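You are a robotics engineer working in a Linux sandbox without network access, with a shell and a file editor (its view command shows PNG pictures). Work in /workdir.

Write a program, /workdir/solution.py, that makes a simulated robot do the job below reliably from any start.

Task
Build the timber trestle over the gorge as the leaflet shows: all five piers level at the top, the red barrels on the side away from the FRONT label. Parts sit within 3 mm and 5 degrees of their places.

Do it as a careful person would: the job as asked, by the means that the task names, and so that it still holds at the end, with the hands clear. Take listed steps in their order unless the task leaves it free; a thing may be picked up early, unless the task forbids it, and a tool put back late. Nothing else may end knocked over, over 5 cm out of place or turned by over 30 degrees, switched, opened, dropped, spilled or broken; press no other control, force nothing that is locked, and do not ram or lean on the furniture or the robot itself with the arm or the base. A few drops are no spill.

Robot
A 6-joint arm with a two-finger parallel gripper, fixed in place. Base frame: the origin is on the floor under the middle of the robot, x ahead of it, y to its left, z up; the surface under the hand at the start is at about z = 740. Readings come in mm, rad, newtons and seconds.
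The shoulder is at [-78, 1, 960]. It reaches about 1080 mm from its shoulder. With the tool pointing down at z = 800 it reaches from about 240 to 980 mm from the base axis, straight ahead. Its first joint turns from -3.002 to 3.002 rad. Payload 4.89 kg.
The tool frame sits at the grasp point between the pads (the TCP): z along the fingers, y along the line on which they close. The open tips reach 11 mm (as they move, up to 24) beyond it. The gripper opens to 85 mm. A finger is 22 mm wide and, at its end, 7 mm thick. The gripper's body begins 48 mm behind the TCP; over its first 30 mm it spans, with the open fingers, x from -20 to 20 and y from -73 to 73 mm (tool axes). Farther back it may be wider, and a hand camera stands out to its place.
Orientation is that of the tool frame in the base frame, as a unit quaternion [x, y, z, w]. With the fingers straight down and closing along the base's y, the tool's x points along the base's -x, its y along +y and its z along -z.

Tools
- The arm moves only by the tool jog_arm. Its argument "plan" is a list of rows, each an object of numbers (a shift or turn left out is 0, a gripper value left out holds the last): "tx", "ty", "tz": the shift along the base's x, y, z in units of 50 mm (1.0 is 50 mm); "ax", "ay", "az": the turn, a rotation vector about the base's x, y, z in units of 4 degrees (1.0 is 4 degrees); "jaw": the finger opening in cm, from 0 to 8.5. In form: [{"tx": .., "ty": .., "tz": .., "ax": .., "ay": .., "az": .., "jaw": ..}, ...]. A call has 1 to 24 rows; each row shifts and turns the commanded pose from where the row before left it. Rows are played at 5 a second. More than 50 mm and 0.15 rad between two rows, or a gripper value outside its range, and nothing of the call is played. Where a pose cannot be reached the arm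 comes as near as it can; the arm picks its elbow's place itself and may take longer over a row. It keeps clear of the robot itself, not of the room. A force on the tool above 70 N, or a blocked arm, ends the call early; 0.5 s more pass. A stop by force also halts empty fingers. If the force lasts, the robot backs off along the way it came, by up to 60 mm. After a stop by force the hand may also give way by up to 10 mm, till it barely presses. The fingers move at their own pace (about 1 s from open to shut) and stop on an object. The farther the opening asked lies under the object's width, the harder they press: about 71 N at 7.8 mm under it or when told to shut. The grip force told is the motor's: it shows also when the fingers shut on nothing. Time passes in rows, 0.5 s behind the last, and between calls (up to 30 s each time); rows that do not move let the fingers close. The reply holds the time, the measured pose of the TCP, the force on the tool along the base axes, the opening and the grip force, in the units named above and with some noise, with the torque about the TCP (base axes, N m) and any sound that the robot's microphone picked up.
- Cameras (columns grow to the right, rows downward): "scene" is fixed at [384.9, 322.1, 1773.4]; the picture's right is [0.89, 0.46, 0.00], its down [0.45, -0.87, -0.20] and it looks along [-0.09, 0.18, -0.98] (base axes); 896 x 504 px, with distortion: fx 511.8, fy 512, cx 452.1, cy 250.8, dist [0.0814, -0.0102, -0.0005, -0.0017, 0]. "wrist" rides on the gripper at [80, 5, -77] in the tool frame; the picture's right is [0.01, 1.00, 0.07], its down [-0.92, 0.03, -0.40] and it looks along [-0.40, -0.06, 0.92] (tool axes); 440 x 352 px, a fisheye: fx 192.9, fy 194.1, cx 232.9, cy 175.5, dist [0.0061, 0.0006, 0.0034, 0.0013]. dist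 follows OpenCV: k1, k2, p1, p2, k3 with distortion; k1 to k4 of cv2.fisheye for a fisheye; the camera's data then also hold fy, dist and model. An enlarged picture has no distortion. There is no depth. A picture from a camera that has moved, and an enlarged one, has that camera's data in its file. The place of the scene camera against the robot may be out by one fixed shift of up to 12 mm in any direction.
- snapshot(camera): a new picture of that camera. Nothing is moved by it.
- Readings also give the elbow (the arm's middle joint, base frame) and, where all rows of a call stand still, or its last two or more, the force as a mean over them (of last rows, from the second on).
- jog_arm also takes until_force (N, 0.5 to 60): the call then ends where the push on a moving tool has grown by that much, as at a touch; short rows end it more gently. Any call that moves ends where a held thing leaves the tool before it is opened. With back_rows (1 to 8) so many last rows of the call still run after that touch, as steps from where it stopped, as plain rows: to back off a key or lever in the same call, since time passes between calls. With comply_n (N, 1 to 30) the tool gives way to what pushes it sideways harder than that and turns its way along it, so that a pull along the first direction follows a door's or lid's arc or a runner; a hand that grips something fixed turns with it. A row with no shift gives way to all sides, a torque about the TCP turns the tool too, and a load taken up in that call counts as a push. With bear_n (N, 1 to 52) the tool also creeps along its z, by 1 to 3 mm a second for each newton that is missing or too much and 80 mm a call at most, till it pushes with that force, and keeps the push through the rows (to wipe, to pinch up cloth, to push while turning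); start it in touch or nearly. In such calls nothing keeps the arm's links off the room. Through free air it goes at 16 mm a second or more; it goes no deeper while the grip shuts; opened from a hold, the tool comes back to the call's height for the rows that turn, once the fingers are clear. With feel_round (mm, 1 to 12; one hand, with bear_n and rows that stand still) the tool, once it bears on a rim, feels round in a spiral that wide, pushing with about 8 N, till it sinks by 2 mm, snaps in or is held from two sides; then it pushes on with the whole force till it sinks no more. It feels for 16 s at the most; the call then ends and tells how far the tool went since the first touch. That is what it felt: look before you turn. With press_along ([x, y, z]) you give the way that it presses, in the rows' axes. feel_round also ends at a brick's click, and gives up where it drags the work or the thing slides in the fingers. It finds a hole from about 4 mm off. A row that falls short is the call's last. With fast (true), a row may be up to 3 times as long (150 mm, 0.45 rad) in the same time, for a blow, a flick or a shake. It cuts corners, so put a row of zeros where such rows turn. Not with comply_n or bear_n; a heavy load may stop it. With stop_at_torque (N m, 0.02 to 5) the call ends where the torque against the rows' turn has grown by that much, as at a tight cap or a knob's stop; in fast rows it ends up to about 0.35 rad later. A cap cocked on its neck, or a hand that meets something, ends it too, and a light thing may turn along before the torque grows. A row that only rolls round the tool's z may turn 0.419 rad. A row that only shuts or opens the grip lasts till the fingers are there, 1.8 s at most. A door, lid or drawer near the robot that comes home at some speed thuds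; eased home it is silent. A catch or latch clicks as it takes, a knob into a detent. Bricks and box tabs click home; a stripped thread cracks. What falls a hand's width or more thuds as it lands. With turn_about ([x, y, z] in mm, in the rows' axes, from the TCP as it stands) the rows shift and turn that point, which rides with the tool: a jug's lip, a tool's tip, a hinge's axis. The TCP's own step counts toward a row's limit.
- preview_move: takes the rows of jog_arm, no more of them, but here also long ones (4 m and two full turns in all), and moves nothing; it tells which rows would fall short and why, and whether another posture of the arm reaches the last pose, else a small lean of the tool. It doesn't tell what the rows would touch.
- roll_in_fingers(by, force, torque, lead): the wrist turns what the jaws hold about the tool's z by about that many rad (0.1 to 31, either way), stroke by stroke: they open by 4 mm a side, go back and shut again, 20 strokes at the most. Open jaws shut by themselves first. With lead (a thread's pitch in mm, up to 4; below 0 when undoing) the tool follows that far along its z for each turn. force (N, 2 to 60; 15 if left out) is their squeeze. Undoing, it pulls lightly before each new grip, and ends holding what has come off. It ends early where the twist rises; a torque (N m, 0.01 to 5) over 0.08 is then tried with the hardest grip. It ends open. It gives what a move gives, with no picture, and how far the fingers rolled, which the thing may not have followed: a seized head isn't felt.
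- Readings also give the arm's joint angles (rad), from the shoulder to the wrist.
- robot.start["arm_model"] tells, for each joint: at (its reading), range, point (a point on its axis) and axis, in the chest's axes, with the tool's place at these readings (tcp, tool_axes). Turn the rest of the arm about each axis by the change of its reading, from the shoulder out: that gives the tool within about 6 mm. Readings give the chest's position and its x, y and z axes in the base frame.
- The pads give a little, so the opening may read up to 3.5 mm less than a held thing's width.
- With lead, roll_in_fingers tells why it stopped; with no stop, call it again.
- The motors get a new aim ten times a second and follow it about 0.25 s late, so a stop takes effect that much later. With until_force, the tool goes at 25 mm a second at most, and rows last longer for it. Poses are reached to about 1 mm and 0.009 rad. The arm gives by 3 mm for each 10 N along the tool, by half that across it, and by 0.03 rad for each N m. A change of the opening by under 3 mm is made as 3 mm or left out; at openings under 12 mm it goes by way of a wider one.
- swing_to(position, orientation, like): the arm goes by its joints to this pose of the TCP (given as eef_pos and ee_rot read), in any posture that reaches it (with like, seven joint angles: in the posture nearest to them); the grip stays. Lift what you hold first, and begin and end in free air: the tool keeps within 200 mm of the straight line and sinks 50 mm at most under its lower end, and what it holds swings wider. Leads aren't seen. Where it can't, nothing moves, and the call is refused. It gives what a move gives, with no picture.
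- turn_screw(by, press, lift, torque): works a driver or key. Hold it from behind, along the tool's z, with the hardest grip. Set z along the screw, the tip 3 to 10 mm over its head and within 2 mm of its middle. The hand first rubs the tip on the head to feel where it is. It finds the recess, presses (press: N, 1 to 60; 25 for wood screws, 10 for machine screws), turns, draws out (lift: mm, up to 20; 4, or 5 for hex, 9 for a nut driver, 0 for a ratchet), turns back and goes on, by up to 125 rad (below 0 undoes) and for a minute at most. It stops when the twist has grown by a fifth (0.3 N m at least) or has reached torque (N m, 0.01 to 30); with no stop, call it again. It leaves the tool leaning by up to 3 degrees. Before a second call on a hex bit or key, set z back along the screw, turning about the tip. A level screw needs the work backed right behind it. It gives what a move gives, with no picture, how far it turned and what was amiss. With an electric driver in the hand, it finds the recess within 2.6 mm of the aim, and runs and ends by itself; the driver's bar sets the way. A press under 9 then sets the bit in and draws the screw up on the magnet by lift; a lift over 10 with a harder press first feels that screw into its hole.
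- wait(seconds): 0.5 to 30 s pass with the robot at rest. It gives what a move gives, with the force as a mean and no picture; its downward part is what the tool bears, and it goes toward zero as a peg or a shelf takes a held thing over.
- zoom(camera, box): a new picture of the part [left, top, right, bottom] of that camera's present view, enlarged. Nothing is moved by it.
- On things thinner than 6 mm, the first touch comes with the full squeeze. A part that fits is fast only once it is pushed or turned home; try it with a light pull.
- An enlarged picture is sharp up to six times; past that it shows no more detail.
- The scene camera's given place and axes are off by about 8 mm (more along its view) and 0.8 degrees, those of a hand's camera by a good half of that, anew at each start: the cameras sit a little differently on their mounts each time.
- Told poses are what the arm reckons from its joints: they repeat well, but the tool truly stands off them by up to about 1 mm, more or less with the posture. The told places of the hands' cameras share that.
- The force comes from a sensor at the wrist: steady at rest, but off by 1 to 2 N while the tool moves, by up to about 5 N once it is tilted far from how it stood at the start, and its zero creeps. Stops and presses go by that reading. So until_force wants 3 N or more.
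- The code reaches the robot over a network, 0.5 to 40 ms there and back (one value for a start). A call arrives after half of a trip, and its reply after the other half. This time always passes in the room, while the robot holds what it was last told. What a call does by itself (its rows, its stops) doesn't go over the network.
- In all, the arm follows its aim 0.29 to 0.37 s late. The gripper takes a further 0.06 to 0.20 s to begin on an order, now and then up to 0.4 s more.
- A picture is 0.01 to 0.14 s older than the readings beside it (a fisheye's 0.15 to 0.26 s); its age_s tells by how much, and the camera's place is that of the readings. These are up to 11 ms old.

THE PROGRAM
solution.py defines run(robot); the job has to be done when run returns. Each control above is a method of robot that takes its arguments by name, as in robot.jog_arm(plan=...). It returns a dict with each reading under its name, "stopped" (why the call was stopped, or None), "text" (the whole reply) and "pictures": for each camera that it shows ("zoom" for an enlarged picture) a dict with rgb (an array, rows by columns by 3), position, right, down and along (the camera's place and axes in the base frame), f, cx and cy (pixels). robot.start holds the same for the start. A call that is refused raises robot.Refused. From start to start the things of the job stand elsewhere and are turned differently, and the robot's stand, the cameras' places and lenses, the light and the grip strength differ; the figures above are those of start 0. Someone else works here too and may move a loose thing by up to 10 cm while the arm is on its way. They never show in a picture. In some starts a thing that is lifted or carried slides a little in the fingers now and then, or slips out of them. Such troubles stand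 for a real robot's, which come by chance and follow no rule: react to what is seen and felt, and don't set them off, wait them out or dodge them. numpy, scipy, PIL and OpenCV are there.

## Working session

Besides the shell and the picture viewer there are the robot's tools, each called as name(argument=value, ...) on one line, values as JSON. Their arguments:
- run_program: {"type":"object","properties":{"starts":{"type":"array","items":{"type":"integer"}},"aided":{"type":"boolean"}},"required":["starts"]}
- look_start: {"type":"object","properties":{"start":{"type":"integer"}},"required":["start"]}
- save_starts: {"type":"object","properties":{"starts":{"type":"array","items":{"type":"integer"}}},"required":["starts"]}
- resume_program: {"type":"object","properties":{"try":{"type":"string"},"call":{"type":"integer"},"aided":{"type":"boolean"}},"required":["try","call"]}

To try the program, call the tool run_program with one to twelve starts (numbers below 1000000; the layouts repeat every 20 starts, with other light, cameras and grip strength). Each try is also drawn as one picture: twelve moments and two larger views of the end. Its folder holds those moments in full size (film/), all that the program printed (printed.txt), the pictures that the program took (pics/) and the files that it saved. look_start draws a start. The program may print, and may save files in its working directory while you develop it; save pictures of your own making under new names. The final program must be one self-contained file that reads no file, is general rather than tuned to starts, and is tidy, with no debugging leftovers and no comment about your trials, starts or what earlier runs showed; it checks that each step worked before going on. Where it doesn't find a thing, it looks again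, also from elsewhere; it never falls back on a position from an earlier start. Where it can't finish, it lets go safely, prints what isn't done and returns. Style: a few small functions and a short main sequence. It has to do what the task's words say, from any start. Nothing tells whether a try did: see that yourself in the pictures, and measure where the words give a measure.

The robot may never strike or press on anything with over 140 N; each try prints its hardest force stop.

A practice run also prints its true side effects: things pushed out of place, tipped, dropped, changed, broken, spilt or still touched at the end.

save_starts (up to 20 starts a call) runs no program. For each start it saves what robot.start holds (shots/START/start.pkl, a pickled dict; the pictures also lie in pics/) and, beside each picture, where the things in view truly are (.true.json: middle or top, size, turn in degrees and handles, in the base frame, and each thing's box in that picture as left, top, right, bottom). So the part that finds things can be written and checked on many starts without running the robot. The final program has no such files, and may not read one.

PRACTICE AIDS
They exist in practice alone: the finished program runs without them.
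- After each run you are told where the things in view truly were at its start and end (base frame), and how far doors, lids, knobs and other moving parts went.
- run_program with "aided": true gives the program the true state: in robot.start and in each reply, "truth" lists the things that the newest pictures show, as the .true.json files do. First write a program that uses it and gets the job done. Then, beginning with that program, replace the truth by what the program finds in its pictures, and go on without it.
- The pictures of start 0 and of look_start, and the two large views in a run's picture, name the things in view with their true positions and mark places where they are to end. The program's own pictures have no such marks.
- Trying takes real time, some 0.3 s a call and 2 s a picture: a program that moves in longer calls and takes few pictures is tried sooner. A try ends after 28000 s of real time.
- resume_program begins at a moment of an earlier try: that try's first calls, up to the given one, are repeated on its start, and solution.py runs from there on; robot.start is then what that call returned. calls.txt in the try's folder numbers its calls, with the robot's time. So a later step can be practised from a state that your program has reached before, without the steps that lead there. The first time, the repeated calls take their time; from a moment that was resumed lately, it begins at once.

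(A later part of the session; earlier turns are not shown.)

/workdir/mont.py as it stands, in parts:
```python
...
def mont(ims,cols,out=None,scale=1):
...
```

```bash
cd /workdir && ls -la . src runs && cat src/1_shapes.py
```

```text
.:
total 136
drwxr-xr-x  8 agent agent  4096 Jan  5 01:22 .
drwxr-xr-x 22 root  root   4096 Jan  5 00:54 ..
-rw-r--r--  1 agent agent   337 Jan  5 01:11 P.pkl
-rw-r--r--  1 agent agent  1702 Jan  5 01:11 P2.pkl
-rw-r--r--  1 agent agent  3777 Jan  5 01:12 P3.pkl
-rw-r--r--  1 agent agent  5943 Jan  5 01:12 P4.pkl
-rw-r--r--  1 agent agent  3106 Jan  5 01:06 base.py
-rw-r--r--  1 agent agent  2447 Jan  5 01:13 body.py
-rw-r--r--  1 agent agent   659 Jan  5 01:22 collect.py
-rw-r--r--  1 agent agent  1132 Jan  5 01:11 g1.py
-rw-r--r--  1 agent agent   811 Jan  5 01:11 g2.py
-rw-r--r--  1 agent agent  4040 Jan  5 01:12 g3.py
-rw-r--r--  1 agent agent  3181 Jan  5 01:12 g3lib.py
-rw-r--r--  1 agent agent  3033 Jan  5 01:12 g4.py
-rw-r--r--  1 agent agent   344 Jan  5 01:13 g5.py
-rw-r--r--  1 agent agent  6231 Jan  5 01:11 geo.py
-rw-r--r--  1 agent agent   719 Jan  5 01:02 mont.py
drwxr-xr-x  2 agent agent  4096 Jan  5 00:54 pics
drwxr-xr-x  8 agent agent  4096 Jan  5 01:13 runs
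drwxr-xr-x 22 agent agent  4096 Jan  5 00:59 shots
-rw-r--r--  1 agent agent   442 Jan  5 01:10 show.py
-rw-r--r--  1 agent agent 26789 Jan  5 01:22 solution.py
drwxr-xr-x  2 agent agent  4096 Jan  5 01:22 src
drwxr-xr-x  3 agent agent  4096 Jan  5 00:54 start0
-rw-r--r--  1 agent agent   587 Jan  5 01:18 t1.py
drwxr-xr-x  2 agent agent  4096 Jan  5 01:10 v

runs:
total 32
drwxr-xr-x 8 agent agent 4096 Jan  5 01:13 .
drwxr-xr-x 8 agent agent 4096 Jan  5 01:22 ..
drwxr-xr-x 4 agent agent 4096 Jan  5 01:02 002_start2
drwxr-xr-x 3 agent agent 4096 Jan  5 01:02 003_start12
drwxr-xr-x 4 agent agent 4096 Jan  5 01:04 004_start0
drwxr-xr-x 4 agent agent 4096 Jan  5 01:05 005_start0
drwxr-xr-x 4 agent agent 4096 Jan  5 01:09 006_start0
drwxr-xr-x 4 agent agent 4096 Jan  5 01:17 007_start0

src:
total 40
drwxr-xr-x 2 agent agent 4096 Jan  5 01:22 .
drwxr-xr-x 8 agent agent 4096 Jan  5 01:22 ..
-rw-r--r-- 1 agent agent 9491 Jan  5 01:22 1_shapes.py
-rw-r--r-- 1 agent agent 7518 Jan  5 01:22 2_vision.py
-rw-r--r-- 1 agent agent 5561 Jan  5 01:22 4_arm.py
-rw-r--r-- 1 agent agent 3560 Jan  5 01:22 5_kit.py
"""Builds the timber trestle over the gorge.

Every part is found by fitting its shape to the edges in hand-camera pictures. It is measured
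again in the fingers, set down under a force limit and checked in its place.
Lengths are in mm; poses are 4x4 matrices. The kit's frame lies on the board under the middle of
the gorge, with x along the bridge and y away from the FRONT label.
"""
from functools import cached_property, lru_cache
from itertools import product

import cv2
import numpy as np
from numpy.linalg import inv, norm
from scipy.optimize import linprog
from scipy.spatial import ConvexHull
from scipy.spatial.transform import Rotation


# ---------------------------------------------------------------- poses

def shift(x=0., y=0., z=0.):
    pose = np.eye(4)
    pose[:3, 3] = x, y, z
    return pose


def turn(x=0., y=0., z=0.):
    """The turn by a rotation vector in degrees."""
    pose = np.eye(4)
    pose[:3, :3] = cv2.Rodrigues(np.radians([x, y, z]))[0]
    return pose


def turn_of(pose):
    return Rotation.from_matrix(pose[:3, :3]).as_rotvec(degrees=True)


def apply(pose, points):
    return np.asarray(points) @ pose[:3, :3].T + pose[:3, 3]


def unit(vectors):
    return vectors / np.maximum(norm(vectors, axis=-1, keepdims=True), 1e-9)


def grid(*axes):
    return np.stack(np.meshgrid(*axes, indexing='ij'), -1).reshape(-1, len(axes)).astype(float)


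DOWN = turn(y=180)


# ---------------------------------------------------------------- shapes

class Solid:
    """A union of convex pieces with points along its edges; `plain` pieces only fill space."""

    def __init__(self, pieces, plain=(), scale=1., step=2.):
        self.pieces = [scale * piece for piece in (*pieces, *plain)]
        self.hulls = [ConvexHull(piece) for piece in self.pieces]
        self.shown, self.step = self.hulls[:len(pieces)], step
        planes = [np.unique(hull.equations.round(4), axis=0) for hull in self.hulls]
        self.planes = np.vstack(planes).astype(np.float32)
        self.first = np.cumsum([0] + [len(p) for p in planes[:-1]])
        points = np.vstack(self.pieces)
        self.corners = points[ConvexHull(points).vertices]
        self.middle = (points.min(0) + points.max(0)) / 2
        self.radius = norm(points - self.middle, axis=1).max()

    def heights(self, points):
        return points.astype(np.float32) @ self.planes[:, :3].T + self.planes[:, 3]

    def contains(self, points):
        return (np.maximum.reduceat(self.heights(points), self.first, axis=1) < 0).any(1)

    def hides(self, points, eye):
        """Which points have some of the solid between them and the eye."""
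        slope = (eye - points).astype(np.float32) @ self.planes[:, :3].T
        slope[abs(slope) < 1e-4] = 1e-4
        cut = -(self.heights(points) + .05) / slope
        enter = np.maximum.reduceat(np.where(slope < 0, cut, 0), self.first, axis=1)
        leave = np.minimum.reduceat(np.where(slope > 0, cut, 1), self.first, axis=1)
        return (enter < leave).any(1)

    @cached_property
    def edges(self):
        """Rows of a point, its edge's direction and the normals of the two faces beside it."""
        rows = []
        for hull in self.shown:
            for (face, k), other in np.ndenumerate(hull.neighbors):
                left, right = hull.equations[[face, other], :3]
                if face < other and left @ right < .9999:
                    a, b = hull.points[np.delete(hull.simplices[face], k)]
                    count = round(norm(b - a) / self.step)
                    rows += [(a + (b - a) * (i + .5) / count, unit(b - a), left, right) for i in range(count)]
        at, _, left, right = np.transpose(rows, (1, 0, 2))
        buried = self.contains(at + .1 * left - .02 * right) | self.contains(at + .1 * right - .02 * left)
        return np.array(rows)[~buried]

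    @cached_property
    def skin(self):
        """Rows of a point and its normal, spread over the faces."""
        corners = np.vstack([hull.points[hull.simplices] for hull in self.shown])
        normals = np.vstack([hull.equations[:, :3] for hull in self.shown])
        area = norm(np.cross(corners[:, 1] - corners[:, 0], corners[:, 2] - corners[:, 0]), axis=1)
        random = np.random.default_rng(0)
        pick = random.choice(len(area), 500, p=area / area.sum())
        at = np.einsum('ij,ijk->ik', random.dirichlet(np.ones(3), len(pick)), corners[pick])
        return np.stack([at, normals[pick]], 1)[~self.contains(at + .1 * normals[pick])]


def box(x, y, z):
    """A box from three ranges; a single number is half of a centred range."""
    return grid(*[(-side, side) if np.isscalar(side) else side for side in (x, y, z)])


def prism(xs, outline):
    return np.array([(x, y, z) for x in xs for y, z in outline], float)


def lathe(profile, sides):
    angles = np.arange(sides) * 2 * np.pi / sides
    return np.array([(r * np.cos(a), r * np.sin(a), z) for a in angles for r, z in profile])


def frame(x, width, length, profile):
    """Four mitred walls; the profile lists (inset, height)."""
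    sides = [[(x + s * (width - d), e * (length - d), z) for d, z in profile for e in (-1, 1)] for s in (-1, 1)]
    ends = [[(x + e * (width - d), s * (length - d), z) for d, z in profile for e in (-1, 1)] for s in (-1, 1)]
    return list(np.array(sides + ends))


def lugs(xs, z):
    """The three blocks that make the stringers' two notches."""
    return [prism(xs, [(a, z), (b, z), (a, z + 1.7), (b, z + 1.7), (a + 1.6, z + 4.6), (b - 1.6, z + 4.6)])
            for a, b in ((-27.1, -21.4), (-10.6, 10.6), (21.4, 27.1))]


# The kit at its nominal size. A pier's rank runs from 0 (shortest) to 4 (tallest).
SOCKET_X = (-112, 112, -56, 56, 0)
HOLDER_X = (305, -365, -305, 245, -245)
KEY_X, BANK_Z, CAP_Z, PIN_Y = 168, 66, 98, 47
BOARD = box(400, (-214.5, 95.5), (-9, 0))


def pier_height(rank):
    return 40 + 12 * rank


def pier_shape(rank):
    top, spread, platform = pier_height(rank), 1.68 * rank, rank in (2, 3)
    pieces = [box(4, (-36, 56 if platform else 36), (top - 6.7, top)), box(4.55, 41.7 + spread, (0, 10))]
    for side in (-1, 1):
        for high, low in ((27, 34.7 + spread), (11, 11)):
            post = [(side * y + d, z) for y, z in ((high, top - 6.7), (low, 10)) for d in (-3.2, 3.2)]
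            pieces.append(prism((-3.2, 3.2), post))
        ends = np.array([(-side * 30, top - 9.9), (side * (36.6 + spread), 13.7)])
        across = unit(ends[1] - ends[0])[::-1] * (1.8, -1.8)
        pieces.append(prism((side * 3.2, side * 4.4), [*(ends + across), *(ends - across)]))
    if platform:
        pieces += [box(10, (35, 59), (top, top + 3)), lathe([(2.2, 3), (2.2, 8.5), (1.2, 9.7)], 10) + (0, PIN_Y, top)]
    return pieces + lugs((-4, 4), top), []


def abutment_shape():
    wall = np.vstack([box((-13, -6), 29, (31.6, 45.5)), box((-13, -8), 29, (48.5,))])
    return [box(13, 29, (0, 31.6)), wall] + lugs((-1, 11), 32), [box(12.5, 28.5, (31, 32))]


def stringer_shape():
    return [prism((-173, 173), [(-5, 12), (5, 12), (-5, 1), (5, 1), (-4, 0), (4, 0)])], []


def deck_shape():
    ties = [box((x - 2.5, x + 2.5), 28.5, (5, 9.3)) for x in np.linspace(-84, 84, 19)]
    guards = [box(86.5, (side * 24.5, side * 28.5), (9.3, 12.8)) for side in (-1, 1)]
    rails = [box(86.4, (side * 15.9, side * 17.9), (9.3, 13.3)) for side in (-1, 1)]
    return ties + guards + rails, [box(78, 10.5, (0, 5))]


def barrel_shape():
    return [lathe([(6.4, 0), (7.15, 4), (7.15, 15), (6.4, 19)], 20)], []


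def gorge_shape():
    pieces, ground = [box(200, 57.8, (0, 11))], [(-153, BANK_Z), (153, BANK_Z)]
    for rank, x in enumerate(SOCKET_X):
        floor = CAP_Z - pier_height(rank)
        profile = [(0, floor), (0, floor + 9), (1.9, floor + 9), (3.3, floor + 7.5), (3.3, floor)]
        pieces += frame(x, 8, 45.2 + 1.68 * rank, profile)
        ground += [(x - 9, floor + 2), (x + 9, floor + 2)]
    for side in (-1, 1):
        key = np.vstack([box(4, 14, (0, 5)), box(2.8, 12.8, (6.3,))]) + (side * KEY_X, 0, BANK_Z)
        pieces += [key, box((side * 153.3, side * 198.7), 56.5, (11, BANK_Z + .2))]
    ground.sort()
    slopes = [np.vstack([box((x,), 56.5, (0, z)) for x, z in pair]) for pair in zip(ground, ground[1:])]
    return pieces, slopes


def board_shape():
    profile = [(0, 0), (0, 8), (3, 8), (3, 0)]
    return [BOARD] + [wall for rank, x in enumerate(HOLDER_X) for wall in frame(x, 9, 46.3 + 1.68 * rank, profile)], []


def tip_reach(opening):
    """How far the finger tips lie beyond the TCP."""
    return np.sqrt(57 ** 2 - (opening / 2 - 6) ** 2) - 32.8


@lru_cache(None)
def hand_solid(opening):
    """The gripper and its cameras in the tool frame, for a whole number of mm between the pads."""
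    y, z = opening / 2, tip_reach(opening)
    knuckle = box(19.5, (y + 1, y + 31), (z - 56, z - 39))
    finger = [box(11, (y, y + 7), (z - 39, z)), box(8, (y + 7, y + 15), (z - 39, z - 6)),
              np.vstack([knuckle, box(19.5, (6, 68), (-98, -82))])]
    body = [box(20, 38, (-95, -48)), lathe([(44, -85), (44, -150)], 8), lathe([(55, -150), (55, -260)], 8)]
    cameras = [np.vstack([box((66, 104), (-10, 20), (-108, -69)), box((35,), 8, (-135, -115))]),
               box((-72, -30), 20, (-128, -82))]
    return Solid(finger + [piece * (1, -1, 1) for piece in finger] + body + cameras, step=3.)


@lru_cache(None)
def hand_screen(opening):
    """The pieces of the hand that stand in its own camera's view."""
    return Solid(hand_solid(opening).pieces[:7])
```

```bash
cd /workdir && cat src/2_vision.py src/4_arm.py src/5_kit.py collect.py
```

```text
# ---------------------------------------------------------------- seeing

def sample(image, pixels):
    pixels = pixels.astype(np.float32)
    return cv2.remap(image, pixels[..., 0], pixels[..., 1], cv2.INTER_LINEAR, borderMode=cv2.BORDER_REPLICATE)


def edge_tensor(rgb):
    """Each pixel's gradient products xx, xy and yy, in units of the weakest edge that counts."""
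    image = cv2.GaussianBlur(np.sqrt(rgb.astype(np.float32) + 8), (0, 0), .6)
    gx, gy = cv2.Scharr(image, -1, 1, 0) / 32, cv2.Scharr(image, -1, 0, 1) / 32
    tensor = cv2.GaussianBlur(np.stack([(gx * gx).sum(2), (gx * gy).sum(2), (gy * gy).sum(2)], -1), (0, 0), .7)
    return tensor / (.04 + 6 * np.percentile(tensor[..., 0] + tensor[..., 2], 30))


def edge_energy(tensor, tx, ty):
    """The squared strength of edges that run along the unit direction (tx, ty)."""
    along = tensor[..., 0] * tx * tx + 2 * tensor[..., 1] * tx * ty + tensor[..., 2] * ty * ty
    return np.maximum(tensor[..., 0] + tensor[..., 2] - 6 * along, 0)


class View:
    """An undistorted picture. `trim` is the camera's true pose in the frame of its told one."""

    def __init__(self, picture, trim=np.eye(4), screens=()):
        self.rgb, self.f, self.trim, self.screens = picture['rgb'], picture['f'], trim, list(screens)
        self.centre = np.array([picture['cx'], picture['cy']]) - .5
        axes = np.transpose([picture['right'], picture['down'], picture['along']])
        self.told = shift(*picture['position']) @ turn(*turn_of(axes))

    @property
    def pose(self):
        return self.told @ self.trim

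    @property
    def eye(self):
        return self.pose[:3, 3]

    @cached_property
    def tensor(self):
        return edge_tensor(self.rgb)

    def project(self, points):
        local = apply(inv(self.pose), points)
        return local[..., :2] / np.maximum(local[..., 2:], 1) * self.f + self.centre

    def frames(self, points):
        pixels = self.project(points)
        return ((pixels > 2) & (pixels < np.array(self.rgb.shape[1::-1]) - 3)).all(-1)

    def sees(self, points, screens=(), among=True):
        """Which points are in the picture and behind none of the (solid, pose) screens."""
        seen = self.frames(points) & among
        for solid, pose in (*self.screens, *screens):
            back = inv(pose)
            near = seen & (norm(np.cross(unit(points - self.eye), apply(pose, solid.middle) - self.eye), axis=1)
                           < solid.radius + 1)
            if near.any():
                seen[near] = ~solid.hides(apply(back, points[near]), apply(back, self.eye))
        return seen

    def on_level(self, pixels, z):
        rays = np.c_[(pixels - self.centre) / self.f, np.ones(len(pixels))] @ self.pose[:3, :3].T
        return self.eye + rays * ((z - self.eye[2]) / rays[:, 2:])


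def edges_near(solid, pose, view, blur, screens):
    """For each visible edge point: its place, the normal of its line of sight, the tolerance, and
    the offsets along that normal and the strengths of the picture's edges near it."""
    at = apply(pose, solid.edges[:, 0])
    framed = view.frames(at)
    at, (along, left, right) = at[framed], unit(solid.edges[framed, 1:] @ pose[:3, :3].T).transpose(1, 0, 2)
    lit = [((view.eye - at) * face).sum(1) > 0 for face in (left, right)]
    drawn = (lit[0] ^ lit[1]) | (lit[0] & lit[1] & ((left * right).sum(1) < .75))
    drawn &= abs((unit(view.eye - at) * along).sum(1)) < .96
    seen = view.sees(at, [(solid, pose), *screens], drawn)
    if not seen.any():
        return None
    at, along = at[seen], along[seen]
    normal, pixels = unit(np.cross(at - view.eye, along)), view.project(at)
    across, tangent = view.project(at + normal) - pixels, unit(view.project(at + .1 * along) - pixels)
    pixel = 1 / np.median(norm(across, axis=1))
    blur, step = max(blur, pixel), .7 * pixel
    offsets = step * np.arange(-int(3.5 * blur / step) - 1, int(3.5 * blur / step) + 2)
    tensor = sample(view.tensor, pixels[:, None] + offsets[:, None] * across[:, None])
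    energy = edge_energy(tensor, tangent[:, :1], tangent[:, 1:])
    before, here, after = energy[:, :-2], energy[:, 1:-1], energy[:, 2:]
    strength = ((here > before) & (here >= after)) * here / (here + 1)
    offset = offsets[1:-1] + step * np.clip((before - after) / np.minimum(before - 2 * here + after, -1e-9), -1, 1) / 2
    best = np.argpartition(-strength * np.exp(-(offset / blur) ** 2 / 8), 5, axis=1)[:, :5]
    return at, normal, np.full(len(at), blur), *(np.take_along_axis(a, best, 1) for a in (offset, strength))


def fit(solid, pose, views, spread, blurs=(3, 2, 1.2, .7, .4), screens=(), axes=np.eye(4)):
    """Moves a solid onto the pictures' edges; gives its pose and the share of its edges found.

    `spread` is how far it may be off: three shifts and three turns (degrees) along `axes`, and
    optionally its size (per cent) and six more for the camera's trim, which is changed in place."""
    spread, trim = np.array(spread, float), views[0].trim.copy()
    count, state = len(spread), np.zeros(13)
    pivot = shift(*apply(pose, solid.middle)) @ turn(*turn_of(axes))
    start, support = inv(pivot) @ pose, 0.
    for blur in blurs:
        rows = []
        for view in views:
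            if near := edges_near(solid, pose, view, blur, screens):
                at, normal, *matches = near
                lever, camera = at - apply(pose, solid.middle), view.pose[:3, :3]
                slopes = np.c_[normal @ pivot[:3, :3], np.radians(np.cross(lever, normal)) @ pivot[:3, :3],
                               (lever * normal).sum(1) / 100,
                               -normal @ camera, -np.radians(np.cross(at - view.eye, normal)) @ camera]
                rows.append((slopes[:, :count], *matches))
        if sum(len(row[0]) for row in rows) < 12:
            return pose, 0.
        slopes, width, offset, strength = map(np.concatenate, zip(*rows))
        change = np.zeros(count)
        for _ in range(10):
            odds = strength * np.exp(-((offset - (slopes @ change)[:, None]) / width[:, None]) ** 2 / 2)
            weight = .3 / width ** 2 / (odds.sum(1) + .3)
            change = np.linalg.solve(slopes.T * (weight * odds.sum(1)) @ slopes + np.diag(spread ** -2),
                                     slopes.T @ (weight * (odds * offset).sum(1)) - state[:count] / spread ** 2)
        state[:count] += change
        pose = pivot @ shift(*state[:3]) @ turn(*state[3:6]) @ np.diag([1 + state[6] / 100] * 3 + [1]) @ start
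        views[0].trim[:] = trim @ shift(*state[7:10]) @ turn(*state[10:])
        support = odds.max(1).mean()
    return pose, support


def green_patch(view, z):
    """The pose (FRONT side towards the robot) and length of the largest grassy patch, or None."""
    red, green, blue = cv2.GaussianBlur(view.rgb.astype(np.float32), (0, 0), 1).transpose(2, 0, 1)
    rows, columns = np.nonzero((green > 1.1 * red + 2) & (green > 1.45 * blue + 4))
    points = view.on_level(np.c_[columns, rows][::len(rows) // 1500 + 1], z)[:, :2]
    points = points[norm(points, axis=1) < 1200]
    if len(points) < 40:
        return None
    apart = norm(points[:, None] - points, axis=2)
    patch = apart[(apart < 200).sum(1).argmax()] < 40
    for _ in range(20):
        patch = (apart[patch] < 40).sum(0) > 3
    (x, y), (a, b), angle = cv2.minAreaRect(points[patch].astype(np.float32))
    pose = shift(x, y, z) @ turn(z=angle + 90 * (b > a))
    return pose @ turn(z=180 * (pose[:2, 1] @ (x, y) < 0)), max(a, b)


# ---------------------------------------------------------------- the arm

class Trouble(Exception):
    """A step did not work out."""


SHOULDER, ARM_LENGTH, SIDE_OFFSET, WRIST_LINK, HAND_LENGTH = np.array([60., 0., 960.]), 817, 134, 100, 242


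def posture(tool):
    """The tool's lean from straight down (a rotation vector), its yaw within the wrist's range, and
    what is left of the wrist's range (degrees) and of the arm's stretch (mm)."""
    z = tool[:3, 2]
    lean = unit(np.array([z[1], -z[0], 0])) * np.degrees(np.arctan2(norm(z[:2]), -z[2]))
    flat = turn(*-lean) @ tool @ DOWN
    wrist = tool[:3, 3] - HAND_LENGTH * z - SHOULDER
    heading = np.arctan2(wrist[1], wrist[0]) - np.arcsin(min(SIDE_OFFSET / norm(wrist[:2]), 1))
    side = np.array([-np.sin(heading), np.cos(heading), 0])
    link = unit(np.cross(z, side))
    roll = np.degrees(np.arctan2(-link @ tool[:3, 1], -link @ tool[:3, 0]))
    about = np.degrees(heading) + roll
    yaw = about + (np.degrees(np.arctan2(flat[1, 0], flat[0, 0])) - about + 180) % 360 - 180
    elbow_span = wrist - SIDE_OFFSET * side - WRIST_LINK * link
    return lean, yaw, 168 - abs(roll), min(ARM_LENGTH - 8 - norm(elbow_span), norm(elbow_span[:2]) - 130)


def reachable(tool):
    return min(posture(tool)[2:]) > 0


def path(start, end, step=35., swing=7.):
    """Poses along a straight line from start to end that turn the way the wrist can."""
    (lean0, yaw0), (lean1, yaw1) = posture(start)[:2], posture(end)[:2]
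    way = end[:3, 3] - start[:3, 3]
    count = int(max(norm(way) / step, (abs(yaw1 - yaw0) + norm(lean1 - lean0)) / swing)) + 1
    return [shift(*start[:3, 3] + t * way) @ turn(*lean0 + t * (lean1 - lean0)) @ turn(z=yaw0 + t * (yaw1 - yaw0)) @ DOWN
            for t in np.linspace(0, 1, count + 1)]


def within_reach(tool):
    """The pose, moved level towards the middle of the arm's range until the arm gets there."""
    outward = tool[:2, 3] - SHOULDER[:2]
    step = 10 * unit(outward) * np.sign(550 - norm(outward))
    poses = (shift(*k * step) @ tool for k in range(45))
    return next((pose for pose in poses if posture(pose)[3] > 8), tool)


class Arm:
    """Moves the tool to poses and takes pictures. `aim` is the commanded pose."""

    def __init__(self, robot):
        self.robot, self.reading = robot, robot.start
        self.aim, self.lens, self.trim = self.tool, robot.start['pictures']['wrist'], np.eye(4)
        self.mount = inv(self.tool) @ View(self.lens).told

    @property
    def tool(self):
        return shift(*self.reading['eef_pos']) @ turn(*Rotation.from_quat(self.reading['ee_rot']).as_rotvec(degrees=True))

    @property
    def opening(self):
        return self.reading['gripper_width']

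    def play(self, rows, goal, **options):
        """Plays rows that lead to the goal; gives why the arm stopped short, or None."""
        stop = None
        while rows and not stop:
            self.reading, rows = self.robot.jog_arm(plan=rows[:24], **options), rows[24:]
            stop = self.reading['stopped']
        if not stop and norm((self.tool - goal)[:3, 3]) > 8:
            stop = 'the arm fell short'
        self.aim = self.tool if stop else goal
        return stop

    def move(self, *goals, step=35., **options):
        poses = [self.aim]
        for goal in goals:
            poses += path(poses[-1], goal, step)[1:]
        steps = [np.r_[(b - a)[:3, 3] / 50, turn_of(b @ inv(a)) / 4] for a, b in zip(poses, poses[1:] + poses[-1:])]
        rows = [dict(zip(('tx', 'ty', 'tz', 'ax', 'ay', 'az'), row.tolist())) for row in steps]
        return self.play(rows, goals[-1], **options)

    def go(self, *goals, **options):
        """A move that has to arrive."""
        if stop := self.move(*goals, **options):
            raise Trouble(stop)

    def jaws(self, opening):
        self.play([{'jaw': float(np.clip(opening, 0, 85)) / 10}, {'tx': 0}, {'tx': 0}], self.aim)

    def zoom(self, low, high):
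        """A picture of the directions between two points of the plane 1 ahead of the camera."""
        lens, wanted = self.lens, np.array([low, high])
        focal, centre, asked = np.array([lens['f'], lens['fy']]), np.array([lens['cx'], lens['cy']]), wanted
        for _ in range(8):
            angles = unit(asked) * np.arctan(norm(asked, axis=1, keepdims=True))
            corners = grid(*angles.T)
            corners = unit(corners) * np.tan(np.minimum(norm(corners, axis=1, keepdims=True), 1.3))
            asked = asked + .6 * (wanted - (corners.min(0), corners.max(0)))
        size = np.array(lens['rgb'].shape[1::-1])
        pixels = np.clip(angles * focal + centre, [[0], [20]], [size - 20, size])
        picture = self.robot.zoom(camera='wrist', box=pixels.ravel().tolist())['pictures']['zoom']
        return View(picture, self.trim, [(hand_screen(round(self.opening)), self.tool)])

    def look(self, points, span=.8, margin=.08):
        """Pictures that cover the points, each at most `span` wide on the plane 1 ahead."""
        local = apply(inv(self.tool @ self.mount @ self.trim), points)
        spots = local[:, :2] / np.maximum(local[:, 2:], 1)
        spots = spots[norm(spots / (1.25, 1.1), axis=1) < 1]
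        if not len(spots):
            return []
        low, extent = spots.min(0), np.ptp(spots, axis=0) + 1e-6
        cells = ((spots - low) / extent * np.ceil(extent / span)).astype(int)
        groups = [spots[(cells == cell).all(1)] for cell in np.unique(cells, axis=0)]
        return [self.zoom(group.min(0) - margin, group.max(0) + margin) for group in groups]


# ---------------------------------------------------------------- finding the kit

GRASS_Z = 800    # about where the gorge's grass lies above a table of the usual height


def station(kit, x, y, z, yaw, lean):
    """A tool pose to look from, given in the kit's frame."""
    return within_reach(shift(*kit[:3, 3]) @ turn(*turn_of(kit)) @ shift(x, y, z) @ turn(z=yaw) @ turn(y=-lean) @ DOWN)


def spot_gorge(arm):
    """The gorge's rough pose from the scene camera; the arm moves aside if it is in the way."""
    height, width = arm.robot.start['pictures']['scene']['rgb'].shape[:2]
    heading = np.degrees(np.arctan2(arm.aim[1, 3], arm.aim[0, 3]))
    for aside in (0, -30, 30, None):
        picture = arm.robot.zoom(camera='scene', box=[0, 0, width, height])['pictures']['zoom']
        patch = green_patch(View(picture), GRASS_Z)
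        if patch and 330 < patch[1] < 450:
            return patch[0] @ shift(z=-50)
        if aside is not None:
            arm.go(shift(z=max(1080 - arm.aim[2, 3], 0)) @ arm.aim, turn(z=heading + aside) @ shift(370, 0, 1080) @ DOWN)
    raise Trouble('the gorge is not in view')


def first_fit(arm, rough):
    """The nominal gorge fitted to the pictures from one place, either way round."""
    gorge = Solid(*gorge_shape(), step=6.)
    arm.go(shift(z=max(1050 - arm.aim[2, 3], 0)) @ arm.aim, station(rough, 0, -10, 300, 90, 0))
    views = arm.look(apply(rough, grid(np.arange(-220, 221, 20), (-80, 80), (40,))), span=.7)
    starts = [rough @ shift(x, y, z) @ turn(z=yaw)
              for x, y, z, yaw in product(range(-32, 33, 8), (-24, -12, 0, 12, 24), (-15,), (0, 180))]
    fits = [fit(gorge, pose, views, (10, 10, 15, .1, .1, 3), (5, 3, 2, 1)) for pose in starts]
    pose = max(fits, key=lambda result: result[1])[0]
    return *fit(gorge, pose, views, (5, 5, 15, .6, .6, 2), (2, 1, .5)), views


def find_kit(arm):
    """The kit's pose and scale. Seeing the gorge from several sides also trims the hand camera."""
    pose, support, views = first_fit(arm, spot_gorge(arm))
    gorge, eye = Solid(*gorge_shape(), step=4.), views[0].eye
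    pose = shift(*pose[:3, 3]) @ turn(z=turn_of(pose)[2])
    sizes = [shift(*eye) @ np.diag([size] * 3 + [1]) @ shift(*-eye) @ pose for size in np.arange(.88, 1.07, .015)]
    pose, points = sizes[5], grid(np.arange(-200, 201, 20), (-55, 55), (20, 66))
    for place in ((-70, -70, 220, 55, 15), (-90, -10, 210, 5, 0), (0, -130, 170, 90, 28),
                  (50, -10, 220, 130, -8), (90, -20, 200, 178, 0)):
        arm.go(station(pose, *place))
        views += arm.look(apply(pose, points), margin=.03)
        if sizes:
            fits = [fit(gorge, size, views, (3, 3, 3, .01, .01, 1), (3, 2, 1.5)) for size in sizes]
            pose, sizes = max(fits, key=lambda result: result[1])[0], None
        pose, support = fit(gorge, pose, views, (5, 5, 5, .005, .005, 1, 1, 3, 3, 3, .4, .4, .4), (4, 3, 2, 1.2, .7, .5))
    if support < .4:
        raise Trouble('the gorge does not match its shape')
    return shift(*pose[:3, 3]) @ turn(z=turn_of(pose)[2]), norm(pose[:3, 0]), views, support


def survey(arm, kit):
    """Pictures of the board and the table around it, each spot from two places or more."""
    views = []
    for x, y in ((400, -100), (240, -10), (80, -110), (-80, -10), (-240, -110), (-400, -20)):
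        arm.go(station(kit, x, y, 310, 90, -8))
        area = grid(np.linspace(max(x - 240, -560), min(x + 240, 560), 13), np.linspace(-300, 170, 13), (0,))
        views += arm.look(apply(kit, area), span=.85, margin=.06)
    return views

def run(robot):
    import pickle, time
    arm = Arm(robot); t=time.time()
    kit, scale, cal, support = find_kit(arm)
    print('kit', kit[:3,3].round(1), turn_of(kit).round(2), scale, support, arm.trim[:3,3].round(2), turn_of(arm.trim).round(2), len(cal), time.time()-t)
    views = survey(arm, kit)
    print(len(views), time.time()-t)
    truth = robot.zoom(camera='scene', box=[0,0,896,504])['truth']+robot.start['truth']
    pack=lambda vs:[dict(rgb=v.rgb,f=v.f,centre=v.centre,told=v.told,tool=v.screens[0][1]) for v in vs]
    pickle.dump(dict(kit=kit,scale=scale,trim=arm.trim,cal=pack(cal),views=pack(views),truth=truth),open('survey.pkl','wb'))
```

View /workdir/start0/pics/000_scene.png

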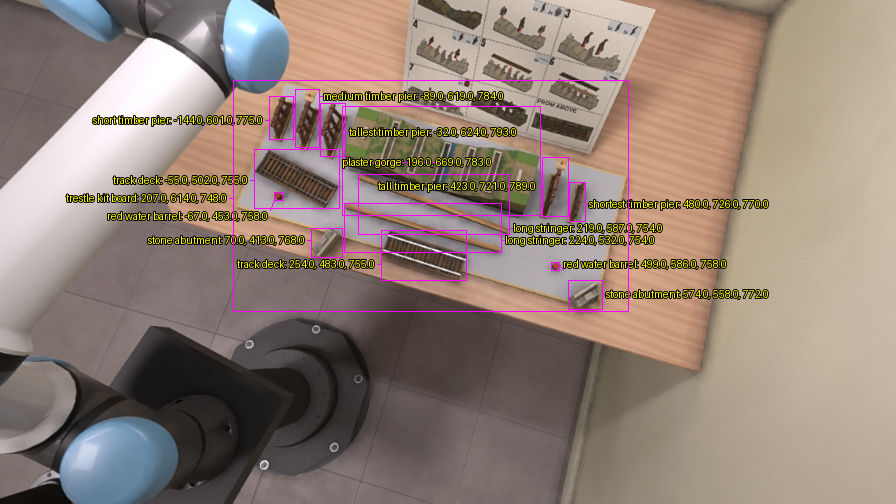

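```bash
cd /workdir && cat t1.py; cat mont.py; python3 - <<'E'
import pickle,json,glob
s=pickle.load(open('shots/0/start.pkl','rb'))
print(s.keys()); print({k:(v if k!='rgb' else v.shape) for k,v in s['pictures']['scene'].items()})
print(glob.glob('shots/0/pics/*'))
t=json.load(open(glob.glob('shots/0/pics/*scene*.true.json')[0]))
print(json.dumps(t)[:2500])
E
```

```text
import pickle,cv2,numpy as np
from mont import mont
L=pickle.load(open('runs/007_start0/log.pkl','rb'))
def same(i,ref):
    c=L[i]['pic'];r=L[ref]['pic']; k=r['f']/c['f']*1.6
    M=np.array([[k,0,(r['cx']-220)*1.6+110-k*c['cx']],[0,k,(r['cy']-150)*1.6+220-k*c['cy']]])
    return cv2.warpAffine(c['rgb'][:,:,::-1].copy(),M,(220,440),flags=cv2.INTER_CUBIC)
ims=[same(i,19) for i in(18,19,20,23)]+[same(i,35) for i in(34,35,36,39)]
mont([np.uint8(255*(i/255)**.6) for i in ims],8,'v/a.png')
for i in (19,20): print(L[i]['box'],{k:v for k,v in L[i]['pic'].items() if k in('f','cx','cy')})
import cv2,numpy as np,sys
def mont(ims,cols,out=None,scale=1):
    ims=[cv2.imread(i) if isinstance(i,str) else i for i in ims]
    ims=[cv2.cvtColor(i,cv2.COLOR_GRAY2BGR) if i.ndim==2 else i for i in ims]
    if scale!=1: ims=[cv2.resize(i,None,fx=scale,fy=scale,interpolation=cv2.INTER_AREA if scale<1 else cv2.INTER_CUBIC) for i in ims]
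    h=max(i.shape[0] for i in ims);w=max(i.shape[1] for i in ims)
    rows=(len(ims)+cols-1)//cols
    m=np.zeros((rows*h,cols*w,3),np.uint8)
    for k,i in enumerate(ims): m[k//cols*h:k//cols*h+i.shape[0],k%cols*w:k%cols*w+i.shape[1]]=i
    if out: cv2.imwrite(out,m)
    return m
if __name__=='__main__':
    mont(sys.argv[4:],int(sys.argv[2]),sys.argv[1],float(sys.argv[3]))
dict_keys(['stopped', 'text', 'time_s', 'eef_pos', 'ee_rot', 'force', 'ft_torque', 'gripper_width', 'finger_force', 'joint angles', 'elbow', 'chest position', 'chest axes', 'pictures', 'arm_model'])
{'position': array([ 384.9,  322.1, 1773.4]), 'right': array([0.8893, 0.4573, 0.    ]), 'down': array([ 0.4477, -0.8706, -0.2041]), 'along': array([-0.0933,  0.1815, -0.9789]), 'f': 511.8, 'cx': 452.1, 'cy': 250.8, 'fy': 512.0, 'dist': array([ 0.0814, -0.0102, -0.0005, -0.0017,  0.    ]), 'model': 'radial', 'age_s': 0.04, 'rgb': (504, 896, 3)}
['shots/0/pics/000_wrist.true.json', 'shots/0/pics/000_scene.png', 'shots/0/pics/000_wrist.json', 'shots/0/pics/000_scene.json', 'shots/0/pics/000_scene.true.json', 'shots/0/pics/000_wrist.png']
{"time_s": 0.0, "things": [{"name": "shortest timber pier", "centre": [480.0, 726.0, 770.0], "size": [9.0, 79.0, 42.0], "yaw": -169.0, "tilt": 0, "foot_top_z": [749.0, 791.0], "box": [569, 182, 585, 221]}, {"name": "medium timber pier", "centre": [-89.0, 619.0, 784.0], "size": [19.0, 99.0, 70.0], "yaw": 11.0, "tilt": 0, "foot_top_z": [749.0, 819.0], "box": [295, 89, 319, 147]}, {"name": "tallest timber pier", "centre": [-32.0, 624.0, 793.0], "size": [9.0, 92.0, 88.0], "yaw": -169.0, "tilt": 0, "foot_top_z": [749.0, 836.0], "box": [320, 103, 345, 156]}, {"name": "tall timber pier", "centre": [423.0, 721.0, 789.0], "size": [19.0, 100.0, 82.0], "yaw": 11.0, "tilt": 0, "foot_top_z":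 [749.0, 830.0], "box": [542, 157, 568, 216]}, {"name": "short timber pier", "centre": [-144.0, 601.0, 775.0], "size": [9.0, 82.0, 54.0], "yaw": -169.0, "tilt": 0, "foot_top_z": [749.0, 802.0], "box": [269, 96, 293, 139]}, {"name": "stone abutment", "centre": [70.0, 413.0, 768.0], "size": [25.0, 55.0, 46.0], "yaw": -11.0, "tilt": 10, "foot_top_z": [740.0, 796.0], "box": [311, 228, 342, 257]}, {"name": "long stringer", "centre": [219.0, 587.0, 754.0], "size": [329.0, 9.0, 11.0], "yaw": -173.0, "tilt": 0, "foot_top_z": [749.0, 760.0], "box": [358, 174, 509, 234]}, {"name": "track deck", "centre": [-55.0, 502.0, 755.0], "size": [164.0, 54.0, 13.0], "yaw": 180.0, "tilt": 0, "foot_top_z": [749.0, 761.0], "box": [254, 149, 339, 208]}, {"name": "red water barrel", "centre": [-67.0, 453.0, 758.0], "size": [14.0, 14.0, 18.0], "yaw": -132.0, "tilt": 0, "foot_top_z": [749.0, 767.0], "box": [274, 192, 283, 200]}, {"name": "stone abutment", "centre": [574.0, 558.0, 772.0], "size": [25.0, 55.0, 46.0], "yaw": 150.0, "tilt": 0, "foot_top_z": [749.0, 795.0], "box": [568, 280, 602, 309]}, {"name": "long stringer", "centre": [224.0, 532.0, 754.0], "size": [329.0, 9.0, 11.0], "yaw": -169.0, "tilt": 0, "foot_top_z": [749.0, 760.0], "box": [344, 203, 501, 252]}, {"name": "track deck", "centre": [254.0, 483.0, 755.0], "size": [164.0, 54.0, 13.0], "yaw": 10.0, "tilt": 0, "foot_top_z": [749.0, 761.0], "box": [381, 230, 466, 280]}, {"name": "red water barrel", "centre": [499.0, 586.0, 758.0], "size": [14.0, 14.0, 18.0], "yaw": -139.0, "tilt": 0, "foot_top_z": [749.0, 767.0], "box": [551, 262, 559, 270]}, {"name": "plaster gorge", "centre": [196.0, 669.0, 783.0], "size": [380.0, 110.0, 69.0], "yaw": 11.0, "tilt": 0, "foot_top_z": [749.0, 817.0], "box": [342, 106, 540, 215]}, {"name": "trestle kit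 board", "cen
```

```bash
cd /workdir && cat > t2.py <<'E'
import pickle,json,glob,cv2,numpy as np
from mont import mont
ims=[]
for n in range(20):
    s=pickle.load(open(f'shots/{n}/start.pkl','rb'))
    t=json.load(open(f'shots/{n}/pics/000_scene.true.json'))['things']
    g=[x for x in t if 'gorge' in x['name']]
    im=s['pictures']['scene']['rgb'][:,:,::-1]
    if not g: ims.append(np.zeros((200,300,3),np.uint8)); continue
    b=g[0]['box']; cx,cy=(b[0]+b[2])//2,(b[1]+b[3])//2
    im=cv2.copyMakeBorder(im,200,200,200,200,0)
    ims.append(im[cy+100:cy+300,cx+50:cx+350].copy())
    print(n,g[0]['centre'],g[0]['yaw'],g[0]['size'],s['eef_pos'])
mont(ims,5,'v/a.png',1.2)
E
python3 t2.py
```

```text
0 [196.0, 669.0, 783.0] 11.0 [380.0, 110.0, 69.0] [-69.0, 593.3, 1082.2]
6 [104.0, 806.0, 786.0] 15.0 [391.0, 113.0, 71.0] [187.0, 491.0, 1053.7]
10 [162.0, 757.0, 787.0] 6.0 [391.0, 113.0, 71.0] [-36.0, 559.0, 1094.6]
11 [213.0, 664.0, 792.0] -1.0 [389.0, 113.0, 71.0] [355.9, 422.4, 1048.5]
12 [361.0, 555.0, 776.0] -4.0 [372.0, 108.0, 67.0] [77.0, 620.1, 1019.3]
13 [189.0, 698.0, 788.0] 12.0 [376.0, 109.0, 68.0] [40.6, 459.8, 1088.4]
14 [188.0, 679.0, 777.0] 4.0 [390.0, 113.0, 71.0] [207.9, 484.4, 1047.4]
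15 [455.0, 555.0, 782.0] -12.0 [370.0, 107.0, 67.0] [488.7, 421.9, 1030.9]
16 [464.0, 518.0, 790.0] -13.0 [379.0, 110.0, 69.0] [411.3, 192.6, 1025.3]
18 [493.0, 377.0, 789.0] -36.0 [387.0, 112.0, 70.0] [295.6, 485.2, 1118.5]
19 [37.0, 727.0, 776.0] 15.0 [378.0, 110.0, 69.0] [-87.4, 430.6, 1057.9]
```

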